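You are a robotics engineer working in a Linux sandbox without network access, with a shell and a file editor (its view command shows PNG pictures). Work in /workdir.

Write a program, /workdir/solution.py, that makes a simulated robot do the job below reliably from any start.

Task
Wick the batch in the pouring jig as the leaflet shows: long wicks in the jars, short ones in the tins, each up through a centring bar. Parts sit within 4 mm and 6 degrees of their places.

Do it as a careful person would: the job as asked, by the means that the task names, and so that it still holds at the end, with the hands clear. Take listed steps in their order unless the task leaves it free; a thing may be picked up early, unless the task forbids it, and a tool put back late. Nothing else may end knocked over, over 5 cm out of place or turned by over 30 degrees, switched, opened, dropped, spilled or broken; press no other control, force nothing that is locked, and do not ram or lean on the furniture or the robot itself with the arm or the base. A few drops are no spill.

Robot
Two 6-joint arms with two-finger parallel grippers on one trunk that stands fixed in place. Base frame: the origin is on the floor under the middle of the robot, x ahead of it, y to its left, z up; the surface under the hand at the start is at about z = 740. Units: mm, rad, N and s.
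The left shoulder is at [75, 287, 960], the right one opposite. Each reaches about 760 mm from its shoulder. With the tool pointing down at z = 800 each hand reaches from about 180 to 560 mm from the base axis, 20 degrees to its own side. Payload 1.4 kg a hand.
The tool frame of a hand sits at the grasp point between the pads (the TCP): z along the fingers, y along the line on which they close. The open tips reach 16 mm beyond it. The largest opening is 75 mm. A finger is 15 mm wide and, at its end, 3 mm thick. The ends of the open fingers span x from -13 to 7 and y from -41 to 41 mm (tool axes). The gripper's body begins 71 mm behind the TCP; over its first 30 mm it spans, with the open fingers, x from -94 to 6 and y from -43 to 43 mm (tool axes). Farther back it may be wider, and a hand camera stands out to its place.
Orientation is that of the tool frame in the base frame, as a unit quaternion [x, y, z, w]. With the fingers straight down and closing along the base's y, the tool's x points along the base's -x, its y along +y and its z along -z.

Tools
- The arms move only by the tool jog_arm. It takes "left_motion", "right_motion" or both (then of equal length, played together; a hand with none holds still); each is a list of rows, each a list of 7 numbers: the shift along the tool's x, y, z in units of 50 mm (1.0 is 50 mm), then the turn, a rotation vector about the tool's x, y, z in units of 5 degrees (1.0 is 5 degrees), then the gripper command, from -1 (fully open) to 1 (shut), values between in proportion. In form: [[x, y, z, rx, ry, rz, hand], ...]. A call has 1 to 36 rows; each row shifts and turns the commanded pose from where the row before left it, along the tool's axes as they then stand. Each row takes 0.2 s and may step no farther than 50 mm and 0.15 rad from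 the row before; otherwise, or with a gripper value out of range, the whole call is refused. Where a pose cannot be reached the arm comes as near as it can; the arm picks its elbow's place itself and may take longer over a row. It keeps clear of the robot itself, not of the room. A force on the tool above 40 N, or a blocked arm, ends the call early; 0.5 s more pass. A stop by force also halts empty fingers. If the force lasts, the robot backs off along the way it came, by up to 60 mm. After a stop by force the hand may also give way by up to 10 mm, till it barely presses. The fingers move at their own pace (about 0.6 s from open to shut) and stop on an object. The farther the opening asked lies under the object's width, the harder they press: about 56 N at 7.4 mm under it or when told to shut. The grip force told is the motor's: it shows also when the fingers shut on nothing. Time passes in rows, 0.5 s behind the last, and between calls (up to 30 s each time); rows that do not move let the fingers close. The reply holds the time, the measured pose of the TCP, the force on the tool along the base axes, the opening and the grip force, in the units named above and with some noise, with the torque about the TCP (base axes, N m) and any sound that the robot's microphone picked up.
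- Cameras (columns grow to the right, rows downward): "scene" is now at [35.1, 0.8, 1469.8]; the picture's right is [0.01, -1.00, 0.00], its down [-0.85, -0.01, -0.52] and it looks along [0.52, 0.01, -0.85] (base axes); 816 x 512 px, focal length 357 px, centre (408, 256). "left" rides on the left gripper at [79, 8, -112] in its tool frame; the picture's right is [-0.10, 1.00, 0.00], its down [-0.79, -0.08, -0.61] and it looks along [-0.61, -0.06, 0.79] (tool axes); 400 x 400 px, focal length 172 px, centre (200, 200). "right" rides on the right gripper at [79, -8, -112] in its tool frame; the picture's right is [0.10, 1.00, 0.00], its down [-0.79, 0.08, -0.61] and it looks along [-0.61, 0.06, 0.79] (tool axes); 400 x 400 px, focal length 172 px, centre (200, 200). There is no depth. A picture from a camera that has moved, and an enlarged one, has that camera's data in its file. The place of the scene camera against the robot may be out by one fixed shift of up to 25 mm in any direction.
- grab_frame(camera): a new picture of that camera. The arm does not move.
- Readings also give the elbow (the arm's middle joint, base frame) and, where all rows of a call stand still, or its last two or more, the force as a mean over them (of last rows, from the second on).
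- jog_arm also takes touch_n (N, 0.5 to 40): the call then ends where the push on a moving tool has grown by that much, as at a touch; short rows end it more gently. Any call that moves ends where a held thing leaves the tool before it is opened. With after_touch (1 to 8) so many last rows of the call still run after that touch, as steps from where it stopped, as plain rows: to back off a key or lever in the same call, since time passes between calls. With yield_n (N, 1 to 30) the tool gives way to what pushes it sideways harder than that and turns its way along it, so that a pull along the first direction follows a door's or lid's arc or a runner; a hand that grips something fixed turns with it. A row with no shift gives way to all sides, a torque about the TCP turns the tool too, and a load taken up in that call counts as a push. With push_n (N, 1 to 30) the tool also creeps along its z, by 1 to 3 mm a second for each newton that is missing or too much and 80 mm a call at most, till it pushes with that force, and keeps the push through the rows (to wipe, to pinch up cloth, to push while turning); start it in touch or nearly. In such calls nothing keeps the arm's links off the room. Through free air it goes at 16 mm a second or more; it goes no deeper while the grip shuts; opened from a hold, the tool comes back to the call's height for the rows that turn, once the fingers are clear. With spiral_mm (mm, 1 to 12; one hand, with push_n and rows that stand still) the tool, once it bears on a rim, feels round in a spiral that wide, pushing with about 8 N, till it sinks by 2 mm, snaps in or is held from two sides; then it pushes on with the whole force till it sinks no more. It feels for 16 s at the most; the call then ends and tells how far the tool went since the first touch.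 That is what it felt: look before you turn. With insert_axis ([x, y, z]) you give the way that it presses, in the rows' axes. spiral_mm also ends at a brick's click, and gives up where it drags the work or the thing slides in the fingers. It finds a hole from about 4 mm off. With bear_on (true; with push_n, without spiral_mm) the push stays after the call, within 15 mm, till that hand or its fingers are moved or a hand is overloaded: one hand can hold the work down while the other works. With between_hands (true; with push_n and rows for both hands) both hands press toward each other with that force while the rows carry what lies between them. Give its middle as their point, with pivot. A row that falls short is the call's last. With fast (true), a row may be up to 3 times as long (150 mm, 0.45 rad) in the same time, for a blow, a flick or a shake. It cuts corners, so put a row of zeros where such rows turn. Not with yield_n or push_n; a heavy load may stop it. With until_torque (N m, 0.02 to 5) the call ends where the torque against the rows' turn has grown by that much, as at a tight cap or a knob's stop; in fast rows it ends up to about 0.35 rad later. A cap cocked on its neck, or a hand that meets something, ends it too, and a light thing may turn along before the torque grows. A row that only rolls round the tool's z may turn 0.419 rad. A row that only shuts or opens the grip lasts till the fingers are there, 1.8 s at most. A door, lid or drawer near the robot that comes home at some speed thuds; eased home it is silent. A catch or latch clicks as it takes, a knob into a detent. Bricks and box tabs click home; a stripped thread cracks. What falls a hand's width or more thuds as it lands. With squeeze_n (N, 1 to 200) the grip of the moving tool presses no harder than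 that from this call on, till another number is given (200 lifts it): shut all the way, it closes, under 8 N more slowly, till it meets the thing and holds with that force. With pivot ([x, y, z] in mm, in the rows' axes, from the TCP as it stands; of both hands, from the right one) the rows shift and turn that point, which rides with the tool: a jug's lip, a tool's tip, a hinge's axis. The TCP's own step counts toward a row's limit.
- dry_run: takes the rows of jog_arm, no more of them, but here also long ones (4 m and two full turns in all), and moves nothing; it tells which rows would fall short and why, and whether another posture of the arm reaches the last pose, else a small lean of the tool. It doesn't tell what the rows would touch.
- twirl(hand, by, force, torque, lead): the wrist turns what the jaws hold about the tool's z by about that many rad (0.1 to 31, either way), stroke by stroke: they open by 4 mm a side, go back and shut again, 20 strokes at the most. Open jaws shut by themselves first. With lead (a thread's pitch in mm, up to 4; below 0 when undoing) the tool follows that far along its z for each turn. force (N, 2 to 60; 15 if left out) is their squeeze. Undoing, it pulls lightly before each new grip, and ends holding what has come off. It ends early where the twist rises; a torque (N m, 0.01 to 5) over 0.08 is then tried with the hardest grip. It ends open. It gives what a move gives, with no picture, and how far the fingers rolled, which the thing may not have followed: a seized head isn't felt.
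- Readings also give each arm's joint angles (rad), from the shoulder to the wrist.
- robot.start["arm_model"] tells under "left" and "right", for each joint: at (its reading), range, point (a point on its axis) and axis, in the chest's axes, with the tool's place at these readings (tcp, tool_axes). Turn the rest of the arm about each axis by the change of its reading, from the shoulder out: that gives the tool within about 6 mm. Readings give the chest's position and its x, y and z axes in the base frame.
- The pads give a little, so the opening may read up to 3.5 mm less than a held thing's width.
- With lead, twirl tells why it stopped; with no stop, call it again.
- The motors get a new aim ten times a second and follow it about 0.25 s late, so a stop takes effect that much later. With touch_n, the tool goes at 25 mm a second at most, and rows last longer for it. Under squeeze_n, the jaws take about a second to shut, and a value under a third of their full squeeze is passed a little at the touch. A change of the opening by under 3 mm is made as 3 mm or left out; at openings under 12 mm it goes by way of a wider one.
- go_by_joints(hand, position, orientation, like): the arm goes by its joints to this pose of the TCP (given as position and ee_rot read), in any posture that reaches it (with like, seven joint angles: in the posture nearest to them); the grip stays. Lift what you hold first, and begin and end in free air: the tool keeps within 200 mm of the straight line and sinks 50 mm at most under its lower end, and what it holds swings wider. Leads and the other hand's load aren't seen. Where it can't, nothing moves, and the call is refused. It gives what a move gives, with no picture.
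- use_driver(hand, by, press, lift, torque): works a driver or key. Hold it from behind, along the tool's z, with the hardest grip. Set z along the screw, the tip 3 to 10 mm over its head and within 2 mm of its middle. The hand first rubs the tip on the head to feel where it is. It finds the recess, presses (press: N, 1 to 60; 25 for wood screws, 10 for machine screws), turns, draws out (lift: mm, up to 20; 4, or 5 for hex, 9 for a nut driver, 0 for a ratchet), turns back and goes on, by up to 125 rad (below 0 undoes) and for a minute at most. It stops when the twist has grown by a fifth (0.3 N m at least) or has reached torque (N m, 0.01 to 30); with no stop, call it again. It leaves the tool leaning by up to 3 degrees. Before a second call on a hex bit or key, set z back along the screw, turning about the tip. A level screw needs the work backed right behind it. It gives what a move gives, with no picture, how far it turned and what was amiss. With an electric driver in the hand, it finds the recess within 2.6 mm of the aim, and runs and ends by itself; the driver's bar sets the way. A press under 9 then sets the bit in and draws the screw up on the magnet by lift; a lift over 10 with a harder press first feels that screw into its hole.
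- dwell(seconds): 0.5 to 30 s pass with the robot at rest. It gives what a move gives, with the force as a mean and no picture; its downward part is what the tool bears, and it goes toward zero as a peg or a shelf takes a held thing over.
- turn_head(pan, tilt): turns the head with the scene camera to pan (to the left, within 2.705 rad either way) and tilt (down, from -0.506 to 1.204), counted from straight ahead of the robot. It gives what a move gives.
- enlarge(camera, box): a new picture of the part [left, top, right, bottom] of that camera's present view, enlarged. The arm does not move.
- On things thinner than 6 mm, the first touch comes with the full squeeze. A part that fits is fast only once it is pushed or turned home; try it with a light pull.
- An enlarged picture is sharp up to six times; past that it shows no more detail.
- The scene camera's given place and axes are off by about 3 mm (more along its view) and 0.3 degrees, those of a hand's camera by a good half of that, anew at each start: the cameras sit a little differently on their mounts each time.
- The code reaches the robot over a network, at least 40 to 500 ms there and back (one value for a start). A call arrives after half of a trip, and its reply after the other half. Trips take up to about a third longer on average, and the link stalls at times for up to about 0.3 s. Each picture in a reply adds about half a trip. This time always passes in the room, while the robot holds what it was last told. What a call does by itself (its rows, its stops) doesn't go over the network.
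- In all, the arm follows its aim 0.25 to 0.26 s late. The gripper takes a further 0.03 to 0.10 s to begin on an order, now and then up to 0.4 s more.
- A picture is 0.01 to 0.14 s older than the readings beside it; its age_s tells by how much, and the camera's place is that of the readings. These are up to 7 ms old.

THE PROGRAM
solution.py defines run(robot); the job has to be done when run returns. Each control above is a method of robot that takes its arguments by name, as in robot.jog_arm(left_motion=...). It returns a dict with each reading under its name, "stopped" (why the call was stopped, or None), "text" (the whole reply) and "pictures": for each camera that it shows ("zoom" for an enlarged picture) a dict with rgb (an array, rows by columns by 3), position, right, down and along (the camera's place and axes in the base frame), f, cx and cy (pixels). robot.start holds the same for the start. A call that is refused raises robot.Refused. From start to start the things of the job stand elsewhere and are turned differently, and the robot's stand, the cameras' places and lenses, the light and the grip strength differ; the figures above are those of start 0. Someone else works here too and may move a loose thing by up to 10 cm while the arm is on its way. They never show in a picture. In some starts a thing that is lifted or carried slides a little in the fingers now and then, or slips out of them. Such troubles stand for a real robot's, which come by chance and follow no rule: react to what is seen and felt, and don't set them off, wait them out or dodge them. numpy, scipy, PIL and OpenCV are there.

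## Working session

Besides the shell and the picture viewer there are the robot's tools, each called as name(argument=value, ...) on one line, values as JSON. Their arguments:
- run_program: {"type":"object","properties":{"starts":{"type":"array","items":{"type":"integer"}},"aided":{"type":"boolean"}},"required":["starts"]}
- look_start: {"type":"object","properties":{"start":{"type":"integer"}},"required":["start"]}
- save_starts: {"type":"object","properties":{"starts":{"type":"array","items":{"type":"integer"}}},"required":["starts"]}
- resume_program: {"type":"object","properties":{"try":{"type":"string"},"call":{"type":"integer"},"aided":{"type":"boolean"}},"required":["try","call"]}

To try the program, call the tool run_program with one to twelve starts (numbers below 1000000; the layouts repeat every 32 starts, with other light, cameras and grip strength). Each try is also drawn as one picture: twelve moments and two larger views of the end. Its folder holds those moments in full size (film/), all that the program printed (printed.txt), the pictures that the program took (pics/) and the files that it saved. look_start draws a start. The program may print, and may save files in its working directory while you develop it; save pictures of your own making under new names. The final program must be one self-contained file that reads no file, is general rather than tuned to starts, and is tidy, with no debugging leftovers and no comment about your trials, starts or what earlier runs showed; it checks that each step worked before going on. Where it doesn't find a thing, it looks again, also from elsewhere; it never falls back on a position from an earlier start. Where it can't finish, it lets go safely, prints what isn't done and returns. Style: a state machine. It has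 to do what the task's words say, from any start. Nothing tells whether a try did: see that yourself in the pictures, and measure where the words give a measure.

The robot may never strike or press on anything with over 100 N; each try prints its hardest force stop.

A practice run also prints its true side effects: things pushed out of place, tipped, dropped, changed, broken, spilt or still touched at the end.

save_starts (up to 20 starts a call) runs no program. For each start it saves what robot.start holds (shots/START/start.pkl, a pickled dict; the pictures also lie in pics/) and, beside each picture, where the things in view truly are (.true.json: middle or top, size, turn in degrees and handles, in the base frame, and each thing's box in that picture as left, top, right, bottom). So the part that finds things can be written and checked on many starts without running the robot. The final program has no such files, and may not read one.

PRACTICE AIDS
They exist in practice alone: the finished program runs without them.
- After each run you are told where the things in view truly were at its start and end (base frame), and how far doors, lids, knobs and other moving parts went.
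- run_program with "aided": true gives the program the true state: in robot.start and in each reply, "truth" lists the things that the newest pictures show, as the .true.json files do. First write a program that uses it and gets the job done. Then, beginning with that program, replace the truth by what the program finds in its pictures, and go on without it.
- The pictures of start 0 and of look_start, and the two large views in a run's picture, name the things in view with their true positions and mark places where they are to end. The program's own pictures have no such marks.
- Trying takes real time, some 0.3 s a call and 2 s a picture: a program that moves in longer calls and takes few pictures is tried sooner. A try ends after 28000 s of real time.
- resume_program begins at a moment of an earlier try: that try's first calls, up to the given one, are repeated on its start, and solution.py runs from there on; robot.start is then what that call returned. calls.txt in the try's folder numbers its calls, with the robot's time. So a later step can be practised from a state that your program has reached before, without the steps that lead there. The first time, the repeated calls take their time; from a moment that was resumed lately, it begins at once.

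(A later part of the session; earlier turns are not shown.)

View /workdir/v/m.png

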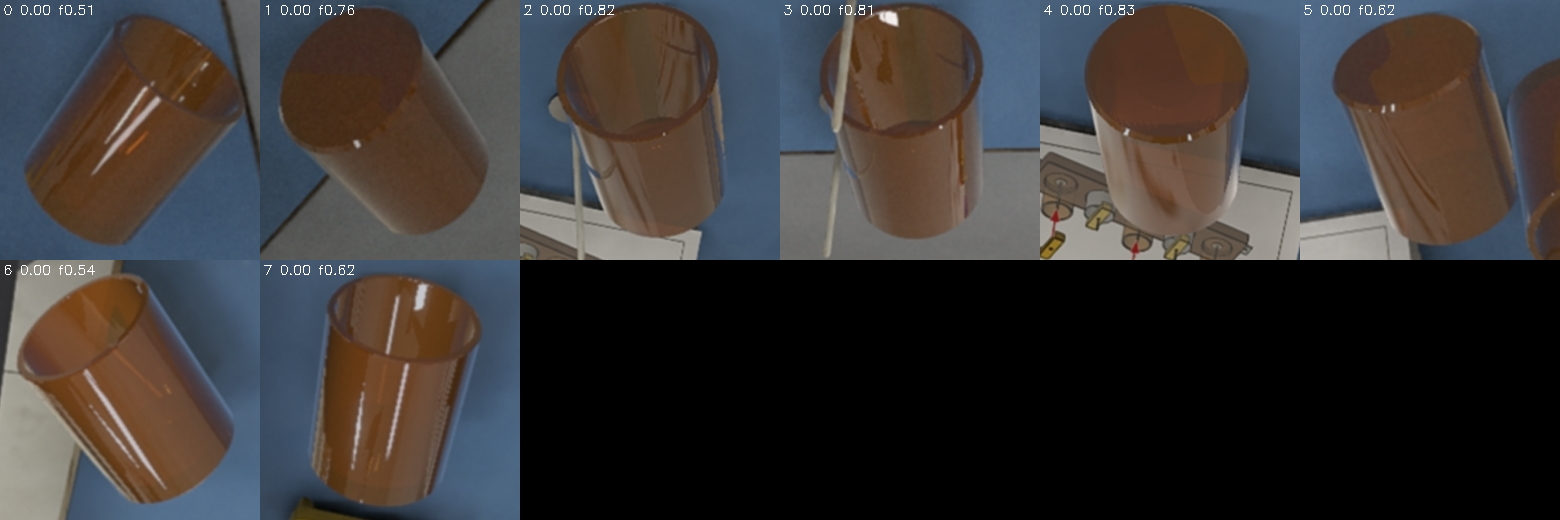

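View /workdir/v/m2.png

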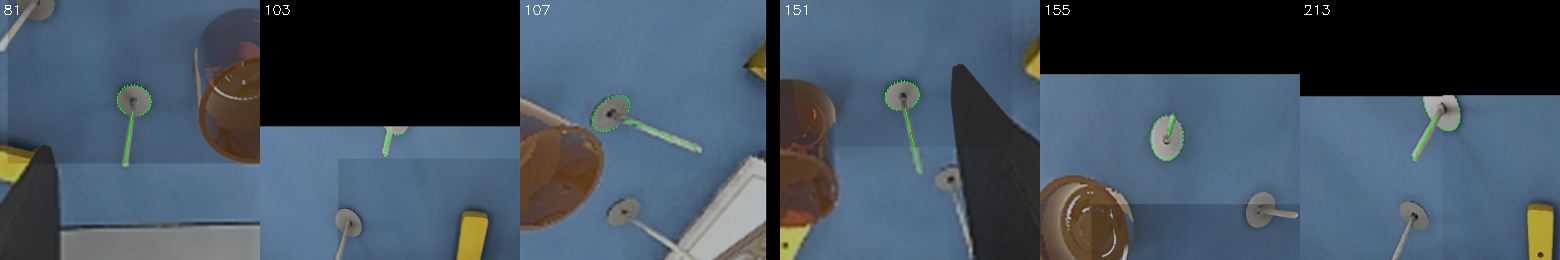

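```bash
cd /workdir; ls; wc -l src/*.py; cat src/30_find.py
```

```text
build.sh
c1.py
c2.py
c3.py
c4.py
c5.py
c6.py
c7.py
core.py
core_v26.py
dev.py
e.py
e1.py
e2.py
e3.py
e4.py
e70.py
e71.py
e72.py
e73.py
e74.py
e75.py
e76.py
e77.py
e78.py
e79.py
ed.py
harness.py
inject.py
inject2.py
kin.py
kin0.py
layouts.pkl
lib0.py
mklay.py
mont.py
mos.py
pics
pics.py
plansim.py
probe.py
probe_keep.py
probe_reach.py
reg.pkl
reg.py
resnap.log
resnap.py
runs
scal.pkl
settle.npy
shots
show.sh
sol19.py
sol20.py
solution.py
solution_v26.py
solution_v28.py
solution_v29.py
src
src_v14b
src_v15
src_v19
src_v20
src_v20b
src_v21
src_v22
src_v23
src_v24
src_v25
src_v26
src_v27
src_v28
src_v29
start0
t1.py
t10.py
t100.py
t101.py
t11.py
t12.py
t13.py
t14.py
t15.py
t16.py
t17.py
t18.py
t19.py
t2.py
t20.py
t21.py
t22.py
t23.py
t24.py
t25.py
t26.py
t27.py
t28.py
t29.py
t3.py
t30.py
t31.py
t32.py
t33.py
t34.py
t35.py
t36.py
t37.py
t38.py
t39.py
t4.py
t40.py
t41.py
t42.py
t43.py
t44.py
t45.py
t46.py
t47.py
t48.py
t49.py
t5.py
t50.py
t51.py
t52.py
t53.py
t54.py
t55.py
t56.py
t57.py
t58.py
t59.pkl
t59.py
t6.py
t60.py
t61.py
t62.py
t63.py
t64.py
t65.py
t66.py
t67.py
t68.pkl
t68.py
t69.py
t7.py
t70.py
t71.py
t72.py
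t73.pkl
t73.py
t74.py
t75.py
t76.py
t77.py
t78.py
t79.py
t8.py
t80.npy
t80.py
t81.py
t82.py
t83.pkl
t83.py
t84.py
t85.py
t86.py
t87.py
t88.py
t89.pkl
t89.py
t89a.pkl
t89b.pkl
t89b.py
t9.py
t90.py
t91.py
t92.py
t93.py
t94.py
t95.py
t96.py
t97.py
t97b.py
t98.py
t99.py
util.py
v
vis0.py
wicks.pkl
   195 src/10_geometry.py
   347 src/20_vision.py
   410 src/30_find.py
   332 src/40_arm.py
   202 src/50_plan.py
   625 src/60_job.py
  2111 total
# --------------------------------------------------------------------------------------
# Finding things anywhere on the table
# --------------------------------------------------------------------------------------

AREA_LOW, AREA_HIGH = np.array([120.0, -680.0]), np.array([900.0, 680.0])
CLOTH_TONE = np.array([4.56, 4.81, 5.02])


def warmth(tone):
    return tone[..., 0] - tone[..., 2]


def colour_cast(view):
    """How far the camera's colours are off, judged by the blue cloth on the table."""
    points = grid(np.arange(250, 650, 5), np.arange(-450, 450, 5), [TABLE])
    tone = view.sample(view.project(points[view.shows(points)]))
    by_warmth = tone[np.argsort(warmth(tone))]
    return np.median(by_warmth[len(tone) // 20:len(tone) // 3], 0) - CLOTH_TONE


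def is_yellow(tone):
    return (tone @ [0.5, 0.5, -1.0] > 0.44) & (tone[..., 0] - tone[..., 1] < 0.29)


def is_amber(tone):
    return (warmth(tone) > 0.25) & (tone[..., 0] - tone[..., 1] < 0.6)


def is_table(tone):
    return warmth(tone) < -0.25


def plan_view(view, height, mm, yaw=0.0):
    """The view as from straight above, true to scale at this height over the table."""
    axes = view.pose[:3, :3]
    plane = turn('z', yaw) @ np.c_[[0, mm, 0], [mm, 0, 0], np.r_[AREA_LOW, TABLE + height]] - np.outer(view.eye, UP)
    lens = np.array([[view.f, 0, view.centre[0] - 0.5], [0, view.f, view.centre[1] - 0.5], [0, 0, 1]])
    size = tuple(((AREA_HIGH - AREA_LOW) / mm).astype(int)[::-1])
    return cv2.warpPerspective(view.tone, lens @ axes.T @ plane, size, flags=cv2.INTER_LINEAR | cv2.WARP_INVERSE_MAP)


def kernel_grid(reach, mm):
    steps = np.arange(-int(reach / mm), int(reach / mm) + 1) * mm
    return np.meshgrid(steps, steps, indexing='ij')


def peaks(response, least, apart):
    """The separate peaks, as (row, column), the highest first."""
    top = cv2.dilate(response, np.ones((apart, apart), np.uint8))
    cells = np.argwhere((response == top) & (response > least))
    return cells[np.argsort(-response[tuple(cells.T)])]


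def oblongs(mask, half, yaws, mm, least):
    """Places and turns at which an oblong of this size fills the mask."""
    x, y = kernel_grid(np.hypot(*half) + 10, mm)
    best, turns = np.zeros(mask.shape, np.float32), np.zeros(mask.shape)
    for yaw in yaws:
        c, s = np.cos(yaw), np.sin(yaw)
        outside = np.maximum(np.abs(c * x + s * y) - half[0], np.abs(c * y - s * x) - half[1])
        inner, border = outside < 0, (outside > 3) & (outside < 9)
        response = cv2.filter2D(mask.astype(np.float32), -1, inner / inner.sum() - 0.5 * border / border.sum())
        turns[response > best] = yaw
        best = np.maximum(best, response)
    return [(AREA_LOW + cell * mm, turns[tuple(cell)]) for cell in peaks(best, least, int(24 / mm))]


def circles(view, height, radius, most):
    """Places of level circles at this height over the table."""
    flat = cv2.GaussianBlur(plan_view(view, height, 1.0), (0, 0), 0.8)
    gx, gy = cv2.Sobel(flat, -1, 0, 1) / 8, cv2.Sobel(flat, -1, 1, 0) / 8
    xx, yy, xy = (gx * gx).sum(2), (gy * gy).sum(2), (gx * gy).sum(2)
    size = np.sqrt(xx + yy) + 1e-6
    weight = 1 / (size * (size + 0.03))
    x, y = kernel_grid(radius + 3, 1.0)
    band = np.exp(-0.5 * (np.hypot(x, y) - radius) ** 2)
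    double = 2 * np.arctan2(y, x)
    response = (cv2.filter2D(weight * (xx - yy), -1, band * np.cos(double) / band.sum())
                + cv2.filter2D(weight * 2 * xy, -1, band * np.sin(double) / band.sum()))
    places = AREA_LOW + peaks(response, 0.12, 9)
    return places[view.sharp(np.insert(places, 2, TABLE + height, axis=1))][:most]


def wick_places(view):
    """The clearest circles of a wick's foot, and then those fainter ones that have a stem over them."""
    places = circles(view, 1.0, DISC_RADIUS, 1500)
    stems = [line(foot + 14 * UP, foot + 66 * UP, 8, np.cross(UP, unit(view.eye - foot)), RIDGE)
             for foot in np.insert(places[70:], 2, TABLE, axis=1)]
    if not stems:
        return places
    strength = np.median(Probe(view, np.vstack(stems)).seek(2.0)[1].reshape(-1, 8), 1)
    return np.vstack([places[:70], places[70:][np.argsort(-strength)[:50]]])


def guess_jig(view):
    """Roughly where the jig is, by its wood and its shape; None if nothing is like it."""
    flat = plan_view(view, HEIGHT[JIG], 3.0)
    wood = (warmth(flat) > 0.2) & ~is_yellow(flat)
    for xy, yaw in oblongs(wood, HALF[JIG], np.radians(np.arange(-90, 90, 2)), 3.0, 0.4):
        return standing(JIG, xy, yaw)
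    return None


def find_jig(view):
    """The jig in a head view. Its known size also sets the view's camera right."""
    jig, given = guess_jig(view), view.pose
    if jig is None:
        return None
    rises = np.arange(-30, 31, 3)[:, None] * unit(jig.top - view.eye)
    catch(view, jig, [], np.vstack([level_steps(jig, 9) + np.r_[rise, 0, 0, 0] for rise in rises]), blur=2.0)
    view.pose = shifted(given, (TABLE - jig.position[2]) * UP)
    jig.pose[2, 3] = TABLE
    fit(view, {jig: on_table(jig, 20)}, doubt=spread(0, 0, 10, 0.25, 0.25, 0.25), reaches=(5, 3, 2, 1.5, 1.2, 1.2))
    return jig if match(view, jig)[0] > 0.5 else None


def plate_shift(view, fix):
    """How far ahead of its true place a head view, set right by this fix, has the edge of the robot's plate."""
    shifts = np.arange(-36.0, 37.0)
    points = carry(inverse(fix), grid(PLATE_EDGE + shifts, np.arange(-400, 401, 8), [PLATE_TOP]))
    profile = np.median(view.sample(view.project(points)).reshape(len(shifts), -1, 3), 1)
    change = np.linalg.norm(profile[4:] - profile[:-4], axis=1)
    first = np.argmax(change > 0.4 * change.max())
    return shifts[2 + first + change[first:first + 6].argmax()]


def footprint(thing):
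    """What the thing covers of the table: the pose and half sizes of an oblong, and a margin round it."""
    if thing.toppled:
        return frame(thing.middle, turn('z', thing.bearing)), (HEIGHT[thing.kind] / 2, GIRTH[thing.kind]), 0.0
    return thing.pose, HALF.get(thing.kind, (0, 0)), FOOT.get(thing.kind, 0.0)


def footprint_gap(one, other):
    """Roughly how far apart two things stand (below 0 where they would overlap)."""
    (pose, half, margin), (other_pose, other_half, other_margin) = footprint(one), footprint(other)
    points = grid(*(np.linspace(-size, size, int(size / 3) + 1) for size in half), [0])
    beyond = np.abs(carry(inverse(other_pose) @ pose, points)[:, :2]) - other_half
    return (np.hypot(*np.maximum(beyond, 0).T) + np.minimum(beyond.max(1), 0)).min() - margin - other_margin


def has_room(thing, others, least=-3):
    """Whether the thing can be where it is. A vessel on its side may bulge over a low neighbour."""
    def bulge(one):
        return 9 * (one.toppled and one.kind in VESSELS)

    return all(footprint_gap(thing, other) + max(bulge(thing), bulge(other)) > least for other in others)


def stem_share(view, wick, others, low, high, slack=1.0):
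    """The share of the stem between these heights that the view shows; None if it is hidden."""
    across = np.cross(UP, unit(view.eye - wick.position))
    marks = line(carry(wick.pose, low * UP), carry(wick.pose, high * UP), 16, across, RIDGE)
    marks = marks[view.shows(marks[:, :3], [other for other in others if other is not wick])]
    if len(marks) < 5:
        return None
    offset, strength = Probe(view, marks).seek(slack + 1.5)
    return float(np.mean((np.abs(offset) < slack) & (strength > FAINT)))


def stem_end(view, wick, others):
    """How far beyond its believed tip the wick's stem is seen to end; None if no end shows."""
    top, across = HEIGHT[wick.kind], np.cross(UP, unit(view.eye - wick.position))
    marks = line(carry(wick.pose, (top - 24) * UP), carry(wick.pose, (top + 24) * UP), 96, across, RIDGE)
    offset, strength = Probe(view, marks).seek(1.5)
    stem = strength * (np.abs(offset) < 1.0)
    shown = view.shows(marks[:, :3], [other for other in others if other is not wick])
    stem = np.where(shown, stem / (stem + 0.1), np.nan)
    runs = np.lib.stride_tricks.sliding_window_view(stem, 12).mean(1)
    drops = np.nan_to_num(runs[:-12] - runs[12:])
    end = drops.argmax() + 12
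    rounding = STEM_RADIUS * (1 / np.linalg.norm(np.cross(unit(wick.top - view.eye), wick.pose[:3, 2])) - 1)
    return end / 2 - 24 - rounding if drops.max() > 0.35 and np.nanmean(stem[end:]) < 0.25 else None


def find_tip(view, wick, others):
    """Where the view has the tip of a wick that stands in a vessel; None if it doesn't show."""
    seen = Thing(wick.kind, wick.pose)
    refit(view, seen, others, spread(1.2, 1.2, 0, 1, 1, 0), spread(1.5, 1.5, 0, 4, 4, 0))
    beyond = stem_end(view, seen, others)
    if beyond is None or abs(beyond) > 8:
        return None
    ray = carry(seen.pose, (HEIGHT[seen.kind] + beyond) * UP) - view.eye
    return view.eye + ray * (seen.top[2] - view.eye[2]) / ray[2]


def tones(view, thing, others, points):
    """The colours at those of these points of the thing that are in view."""
    points = carry(thing.pose, points)
    return view.sample(view.project(points[view.shows(points, [o for o in others if o is not thing])]))


def face_points(kind):
    """Points on a bar's top, in a vessel's mouth or on a wick's foot."""
    if kind == BAR:
        return grid(np.linspace(-30, 30, 10), [-5, 5], [HEIGHT[BAR]])
    if kind in VESSELS:
        return np.vstack([compass(12) * radius for radius in (8, 19)]) + HEIGHT[kind] * UP
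    return compass(12) * 6.5 + UP


def face_tones(view, thing, others):
    """The colours of the thing's face, or of the flank of a vessel that lies on its side."""
    if not thing.toppled:
        return tones(view, thing, others, face_points(thing.kind))
    flank = compass(12 * (thing.kind in VESSELS)) * 10 + HEIGHT[thing.kind] / 2 * UP
    return tones(view, thing, others, flank)


def right_colour(view, thing, others):
    """Whether the thing is amber, yellow or bare metal, as its kind asks. A bar's colour has to show."""
    tone = face_tones(view, thing, others)
    right = (is_yellow(tone) if thing.kind == BAR else is_amber(tone) if thing.kind == JAR else
             np.abs(warmth(tone)) < 0.35)
    return thing.kind != BAR if len(right) < 4 else right.mean() > (0.4 if thing.kind == JAR else 0.6)


def gone(view, thing, others):
    """Whether bare table shows where the thing should be."""
    tone = face_tones(view, thing, others)
    return len(tone) >= 8 and is_table(tone).mean() > 0.6


def on_table_top(view, thing, others):
    """Whether the cloth's colour shows round the thing's foot, or round a jar's the bare grey beside the cloth."""
    radius = {BAR: 24, JAR: 36, TIN: 36}.get(thing.kind, 17)
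    points = carry(inverse(thing.pose), np.r_[thing.middle[:2], TABLE] + compass(24) * radius)
    tone = tones(view, thing, others, points)
    bare = is_table(tone) | (thing.kind == JAR) & (np.ptp(tone, axis=1) < 0.2)
    return len(tone) > 0 and bare.mean() > (0.5 if thing.kind in WICKS else 0.25)


def sighting(view, thing, others):
    """How sure (0 to 1) the view makes it that the thing is there; None if it is hidden."""
    share, count = match(view, thing, others)
    if count < (40 if thing.kind in VESSELS else 20):
        return None
    if thing.kind in WICKS:
        stem = stem_share(view, thing, others, 14, HEIGHT[thing.kind] - 4)
        if stem is None and thing.toppled:
            return None
        share = min(share, 1.0 if stem is None else stem)
    return 0.0 if gone(view, thing, others) else share


def sighted(view, thing, others):
    return (sighting(view, thing, others) or 0.0) > (0.7 if thing.kind in WICKS else 0.55)


def pin_down(views, part, others, reach, count):
    """Fit a part to several views at once, within about so many mm and degrees. Gives the share of its edges found."""
    for size in (reach, 1.2):
        sights = [(view, edges(view, part, others)[::1 if part.kind in WICKS else 3]) for view in views]
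        covariance = spread(size, size, size / 3, size, size, size * (part.kind not in WICKS))
        part.pose = nudge(part.pose, hunt(sights, part.position, covariance, count))
    return np.mean([match(view, part, others)[0] for view in views])


def find_slid(view, part, others, tool, covariance):
    """Seek a held vessel all over the pads if it doesn't show where it was. True if it is found."""
    if part.kind not in VESSELS or match(view, part, others)[0] > 0.6:
        return False
    slides = grid([-12, 0, 12], [0], [0, 10, 20]) @ tool[:3, :3].T
    slid = [Thing(part.kind, shifted(part.pose, slide)) for slide in slides]
    for thing, _ in itertools.product(slid, range(2)):
        refit(view, thing, others, 2 * covariance)
    best = max(slid, key=lambda thing: match(view, thing, others)[0])
    found = match(view, best, others)[0] > 0.7
    part.pose = best.pose if found else part.pose
    return found


def borne_out(views, part, others):
    """Whether two views or more, and all but one, show the part. Of a wick in a vessel the stem counts."""
    shares = [stem_share(view, part, others, 12, HEIGHT[part.kind] - 3) if part.kind in WICKS else
              sighting(view, part, others) for view in views]
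    return sum((share or 0.0) > 0.6 for share in shares) >= max(len(views) - 1, 2)


def find_askew(views, seat, others):
    """The part that is meant for this seat, however it leans there; None if the views don't show it."""
    leans = np.radians(range(18, 109, 18) if seat.kind in VESSELS else (12, 24))
    fits = []
    for spin in np.vstack([np.zeros(3), *(angle * compass(10) for angle in leans)]):
        part = Thing(seat.kind, nudge(seat.pose, np.r_[0, 0, 0, spin]))
        if part.kind in VESSELS:
            part.pose = shifted(part.pose, (seat.middle - part.middle) * [1, 1, 0] + 4 * UP)
        if part.kind != BAR:
            part.pose = shifted(part.pose, FOOT[part.kind] * np.sin(lean(part.pose)) * UP)
        fits.append((pin_down(views, part, others, 10 if part.kind in VESSELS else 5, 1000), part))
    part = max(fits, key=lambda entry: entry[0])[1]
    pin_down(views, part, others, 2, 3000)
    return part if borne_out(views, part, others) else None


def foot_shows(view, wick, others):
    """Whether the view has the outline of the wick's foot, without which its place and length are guesses."""
    marks = ring(1.3 * UP, DISC_RADIUS, 32, carry(inverse(wick.pose), view.eye), (-0.95, 2))
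    return agreement(view, in_view(view, wick, marks, others)) > 0.75


def tell_lengths(view, found, known):
    """The found parts with their wicks told apart: by the stem, else by what is still missing."""
    told, unclear = [], []
    for thing in found:
        tall = stem_share(view, thing, known + found, 74, 94) if thing.kind in WICKS else 0.0
        (unclear if tall is None or 0.35 < tall < 0.65 else told).append(thing)
        thing.kind = LONG_WICK if tall and tall > 0.5 else thing.kind
    wanted = [kind for kind in WICKS if sum(thing.kind == kind for thing in known + told) < COUNT[kind]]
    return told + [Thing(wanted[0], thing.pose) for thing in unclear if len(wanted) == 1]


def find_parts(view, known):
    """The parts that stand on the table in this view, apart from the known things."""
    bars = oblongs(is_yellow(plan_view(view, 13, 1.5)), HALF[BAR], np.radians(np.arange(0, 180, 7.5)), 1.5, 0.25)
    rounds = [[standing(JAR, xy) for xy in circles(view, HEIGHT[JAR], VESSEL_RADIUS - 1, 20)]
              + [standing(TIN, xy) for xy in circles(view, HEIGHT[TIN], VESSEL_RADIUS - 0.5, 20)],
              [standing(BAR, xy, yaw) for xy, yaw in bars[:16]],
              [standing(SHORT_WICK, xy) for xy in wick_places(view)]]
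    found = []
    for guesses in rounds:
        rated = []
        for thing in guesses:
            others = known + found
            if (view.sharp(thing.top[None])[0] and has_room(thing, others, -8)
                    and on_table_top(view, thing, others) and right_colour(view, thing, others)):
                catch(view, thing, others, level_steps(thing, 6 if thing.kind == BAR else 3))
                fit(view, {thing: on_table(thing, 4)}, others, reaches=(2, 1.5))
                rated.append((sighting(view, thing, others) or 0.0, thing))
        for _, thing in sorted(rated, key=lambda entry: -entry[0]):
            others = known + found
            if (has_room(thing, others) and sighted(view, thing, others) and right_colour(view, thing, others)
                    and (thing.kind not in WICKS or foot_shows(view, thing, others))):
                found.append(thing)
    return tell_lengths(view, found, known)


def find_toppled(view, kind, known, clutter):
    """The likeliest vessel or wick of this kind that lies on its side, as a list of one or none."""
    mm, pace = (2.0, 10) if kind in VESSELS else (1.0, 3)
    flat = plan_view(view, (FOOT[kind] + GIRTH[kind]) / 2, mm)
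    places = oblongs(is_amber(flat) if kind == JAR else ~is_table(flat), (HEIGHT[kind] / 2, GIRTH[kind]),
                     np.radians(np.arange(0, 180, pace)), mm, 0.6)
    guesses = (lying(kind, xy, yaw + flip) for xy, yaw in places for flip in (0, np.pi)
               if np.hypot(*(clutter[:, :2] - xy).T).min(initial=np.inf) > 15)
    possible = (thing for thing in guesses if view.sharp(thing.middle[None])[0] and has_room(thing, known, -8))
    found = []
    for thing in itertools.islice(possible, 16):
        for size in (8, 3):
            refit(view, thing, known, on_table(thing, size))
        if (sighted(view, thing, known) and right_colour(view, thing, known)
                and (kind in VESSELS or on_table_top(view, thing, known))):
            found.append(thing)
    return sorted(found, key=lambda thing: -sighting(view, thing, known))[:1]


def streaked(view, jar, others):
    """Whether the view into the jar's mouth has the streaks of its inner wall, which a flat foot lacks."""
    points = grid(np.arange(-20, 21, 2), np.arange(-20, 21, 2), [HEIGHT[JAR]])
    points = carry(jar.pose, points[np.hypot(*points[:, :2].T) < 21])
    points = points[view.shows(points, others)]
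    if len(points) < 20:
        return False
    sideways = 3 * unit(np.cross(jar.pose[:3, 2], view.eye - jar.top))
    across, along = (np.abs(view.sample(view.project(points + way)) - view.sample(view.project(points - way))).mean(1)
                     for way in (sideways, np.cross(sideways, jar.pose[:3, 2])))
    return np.median(across) > 2.8 * np.median(along)


def find_mouth(view, vessel, others):
    """Turn a lying vessel the right way round, by whether the view from along it shows its mouth or its foot."""
    ways = [lying(vessel.kind, vessel.middle, vessel.bearing + flip) for flip in (0, np.pi)]
    away, toward = sorted(ways, key=lambda way: way.pose[:3, 2] @ (view.eye - way.middle))
    others = [other for other in others if other is not vessel]
    if vessel.kind == JAR:
        hollow = streaked(view, toward, others)
    else:
        tone = tones(view, toward, others, face_points(TIN))
        hollow = is_table(tone).sum() < len(tone) / 2
    vessel.pose = (toward if hollow else away).pose


def surroundings(view, things, yaw):
    """Points on what else stands about, such as leaflets and other kits, and on the table, turned by yaw."""
    mm = 4.0
    flat = plan_view(view, 0, mm, yaw)
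    index = grid(*map(np.arange, flat.shape[:2]))
    cells = np.insert(AREA_LOW + mm * index, 2, TABLE, axis=1) @ turn('z', yaw).T
    covered = np.any([thing.hides(view.eye, cells, hollow=False) for thing in things], 0)
    shown = (view.shows(cells) & ~covered).reshape(flat.shape[:2])
    table = is_table(flat) & shown
    colourful = (cv2.erode(np.uint8(shown), np.ones((5, 5))) > 0) & ~table & (np.ptp(flat, axis=2) > 0.12)
    colourful = cv2.morphologyEx(np.uint8(colourful & (flat.max(2) > 4.2)), cv2.MORPH_OPEN, np.ones((3, 3)))
    pale = np.uint8(shown & (flat.min(2) > np.median(flat[table][:, 2]) + 0.05))
    points, far_edge = [], np.flatnonzero(shown.any(1))[-1] - 3
    for contour in cv2.findContours(pale, cv2.RETR_EXTERNAL, cv2.CHAIN_APPROX_SIMPLE)[0]:
        sheet = cv2.fillConvexPoly(np.zeros_like(pale), cv2.convexHull(contour), 1)
        if cv2.contourArea(contour) * mm ** 2 > 80 ** 2 and sheet[far_edge:].any():
            colourful[sheet > 0] = 0
            columns = np.flatnonzero(sheet[:far_edge].any(0) & (table.sum(0) > 25))[::2]
            rows = sheet.argmax(0)[columns]
            foot = cells.reshape(flat.shape)[rows, columns][~table[rows + 2, columns]]
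            points += [foot + height * turn('z', yaw) @ [0.55, 0, 1] for height in range(0, 200, 12)]
    marked = cells[(colourful.ravel() > 0) & (index % 2 == 0).all(1)]
    rays = (view.eye - marked) / (view.eye[2] - TABLE)
    points += [marked + height * rays for height in (10, 28, 46)]
    cloth = cv2.erode(cv2.morphologyEx(np.uint8(table), cv2.MORPH_CLOSE, np.ones((35, 35))), np.ones((21, 21)))
    return np.vstack(points), cells[(cloth.ravel() > 0) & (index % 4 == 0).all(1)]
```

```bash
cd /workdir; cat t100.py; cat t101.py; cat build.sh; cat t81.py
```

```text
from dev import *
rec=record('032_start250'); ims=[]
job,v=head(rec,0) if False else (None,None)
L=[l for l in open('runs/032_start250/log.txt') if 'SEARCH' in l]
for l in L:
    n=int(l.split()[0][1:])
    if n>217: break
    s=[s for s in rec[2] if s[0]<n-1 and s[1]=='search'][-1]
    job,v=hand(rec,s[0])
    w=standing(SHORT_WICK,[525+5.5,250+8])
    if not v.shows(w.top[None])[0] or v.depth(w.top)>330: continue
    catch(v,w,job.things,level_steps(w,4)); fit(v,{w:on_table(w,4)},job.things,reaches=(2,1.5))
    print(n,v.eye.round(),w.position.round(1),'sharp',v.sharp(w.position[None])[0],v.sharp(w.top[None])[0],'sight',sighting(v,w,job.things),'table',on_table_top(v,w,job.things),'col',right_colour(v,w,job.things),'foot',foot_shows(v,w,job.things),'room',has_room(w,job.things),'tall',stem_share(v,w,job.things,74,94))
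    ims.append(label(crop(v,[w],w,70,260),n))
save('v/m.png',ims[:18],6)
from dev import *
out=pickle.load(open('t89a.pkl','rb')); out2=pickle.load(open('t89b.pkl','rb'))
M={0,1,2,5,6,7,8,12,14,16}
for k,(d,n,a,facing,v,jar,away,others) in enumerate(out+out2):
    points = grid(np.arange(-20, 21, 2), np.arange(-20, 21, 2), [HEIGHT[JAR]])
    points = carry(jar.pose, points[np.hypot(*points[:, :2].T) < 21]); points = points[v.shows(points, others)]
    s = 3 * unit(np.cross(jar.pose[:3, 2], v.eye - jar.top))
    D=[(v.sample(v.project(points + way)) - v.sample(v.project(points - way))) for way in (s, np.cross(s, jar.pose[:3, 2]))]
    A=[np.median(np.abs(x).mean(1)) for x in D]; B=[np.median(np.abs(x.mean(1))) for x in D]; C=[np.mean(np.abs(x.mean(1))) for x in D]
    print(k if k<len(out) else 'n%d'%(k-len(out)),'M' if k in M else 'F' if k<len(out) else '?',d,len(points),'f %.2f'%facing,'abs %.3f %.3f r %.1f'%(*A,A[0]/A[1]),'lum %.3f %.3f r %.1f'%(*B,B[0]/B[1]),'mean %.3f %.3f'%tuple(C))
#!/bin/bash
# build.sh            -> core.py (module for offline use)
# build.sh clean      -> also solution.py = core.py
# build.sh FILE...    -> also solution.py = core.py + FILEs
cd /workdir; cat src/[0-9]*.py > core.py
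if [ "$1" = clean ]; then cp core.py solution.py; elif [ -n "$1" ]; then cat core.py "$@" > solution.py; fi
# end pictures of a batch, from the last head tiles
from dev import *
ims=[]
for run in sorted(glob.glob(sys.argv[1])):
    fs=sorted(glob.glob(run+'/pics/*_zoom.json'),key=lambda f:int(os.path.basename(f).split('_')[0]))
    hs=[f[:-5] for f in fs if json.load(open(f))['position'][2]>1400][-6:]
    v=View([loadpic(f) for f in hs]); v.tone-=colour_cast(v)
    flat=plan_view(v,70,2.0); y=np.argwhere(cv2.morphologyEx(np.uint8(is_yellow(flat)),cv2.MORPH_OPEN,np.ones((5,5)))>0)*2+AREA_LOW
    y=y[(y[:,0]>300)&(y[:,0]<640)&(y[:,1]>-300)&(y[:,1]<440)]
    c=np.r_[np.median(y,0),800]; u=v.project(c); s=1.75/(v.f/v.depth(c))
    ims.append(label(cv2.warpAffine(rgb(v),np.array([[s,0,400-s*u[0]],[0,s,110-s*u[1]]]),(800,220),flags=cv2.INTER_CUBIC),run[5:]))
save('v/m.png',ims,2)
```

```bash
cd /workdir; cmp solution.py solution_v28.py && echo same_v28; grep -n "def search" -A42 src/60_job.py; grep -n "def sharp" -A10 src/20_vision.py
```

```text
same_v28
441:    def search(self):
442-        """While a part is missing, look from a hand at the likeliest place that is left."""
443-        if not (any(map(self.missing, COUNT)) and self.doubt.any() and self.searches < MOST_SEARCHES):
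444-            return State.EXAMINE
445-        self.searches += 1
446-        group = max(cKDTree(self.cells).query_ball_point(self.cells, 75), key=lambda group: self.doubt[group].sum())
447-        cells, doubt = self.cells[group], self.doubt[group]
448-        self.doubt[group] //= 8
449-        if self.bring_camera(np.average(cells, 0, doubt), 25, lambda eye: doubt @ self.in_sight(eye, cells)):
450-            view = self.arm.look(cells)
451-            self.arm.locate(view, self.things)
452-            self.take_note(find_parts(view, self.things))
453-            self.take_note_of_toppled(view)
454-            slanting = np.hypot(*(self.cells - view.eye)[:, :2].T) > 60
455-            self.doubt[slanting & view.sharp(self.cells) & view.shows(self.cells, self.things)] = 0
456-        return State.SEARCH
457-
458-    def examine(self):
459-        """Look along each part that seems to lie on its side, to be sure of it and to tell a mouth from a foot."""
460-        for part in [part for part in self.loose if part.toppled and part not in self.astray]:
461-            def end_on(eye):
462-                facing = unit(eye - part.middle) @ part.pose[:3, 2]
463-                end = part.middle + np.sign(facing) * (HEIGHT[part.kind] / 2 + 3) * part.pose[:3, 2]
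464-                return abs(facing) * self.in_sight(eye, end + 20 * np.outer([-1, 0, 1], UP)).mean()
465-
466-            if self.bring_camera(part.middle, 120 if part.kind in VESSELS else 25, end_on):
467-                view = self.arm.look(carry(part.pose, skin(part.kind)))
468-                self.arm.locate(view, self.things, {part: on_table(part, 3)})
469-                if part.kind in VESSELS:
470-                    find_mouth(view, part, self.things)
471-                if sighted(view, part, self.things):
472-                    continue
473-            self.loose.remove(part)
474-            return State.SEARCH
475-        return State.CHOOSE
476-
477-    def choose(self):
478-        """Settle which part comes next, where it goes and how it is held."""
479-        kind, pockets = self.next_step()
480-        if self.suspect:
481-            return State.RECHECK
482-        if kind is None and not self.reviewed:
483-            return State.REVIEW
54:    def sharp(self, points):
55-        """Which points lie in the most enlarged part of the picture."""
56-        return (self.depth(points) > 30) & (np.abs(self.sample(self.project(points), self.grain) - 1) < 0.1)
57-
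58-    def screen(self, pose, planes):
59-        """Note a convex piece of the robot that stands in the view."""
60-        self.screens.append((inverse(self.pose) @ pose, planes))
61-
62-    def shows(self, points, others=()):
63-        """Which points lie in the picture with neither the robot nor these things before them."""
64-        seen = (self.depth(points) > 30) & (self.sample(self.project(points), self.grain) > 0.9)
```

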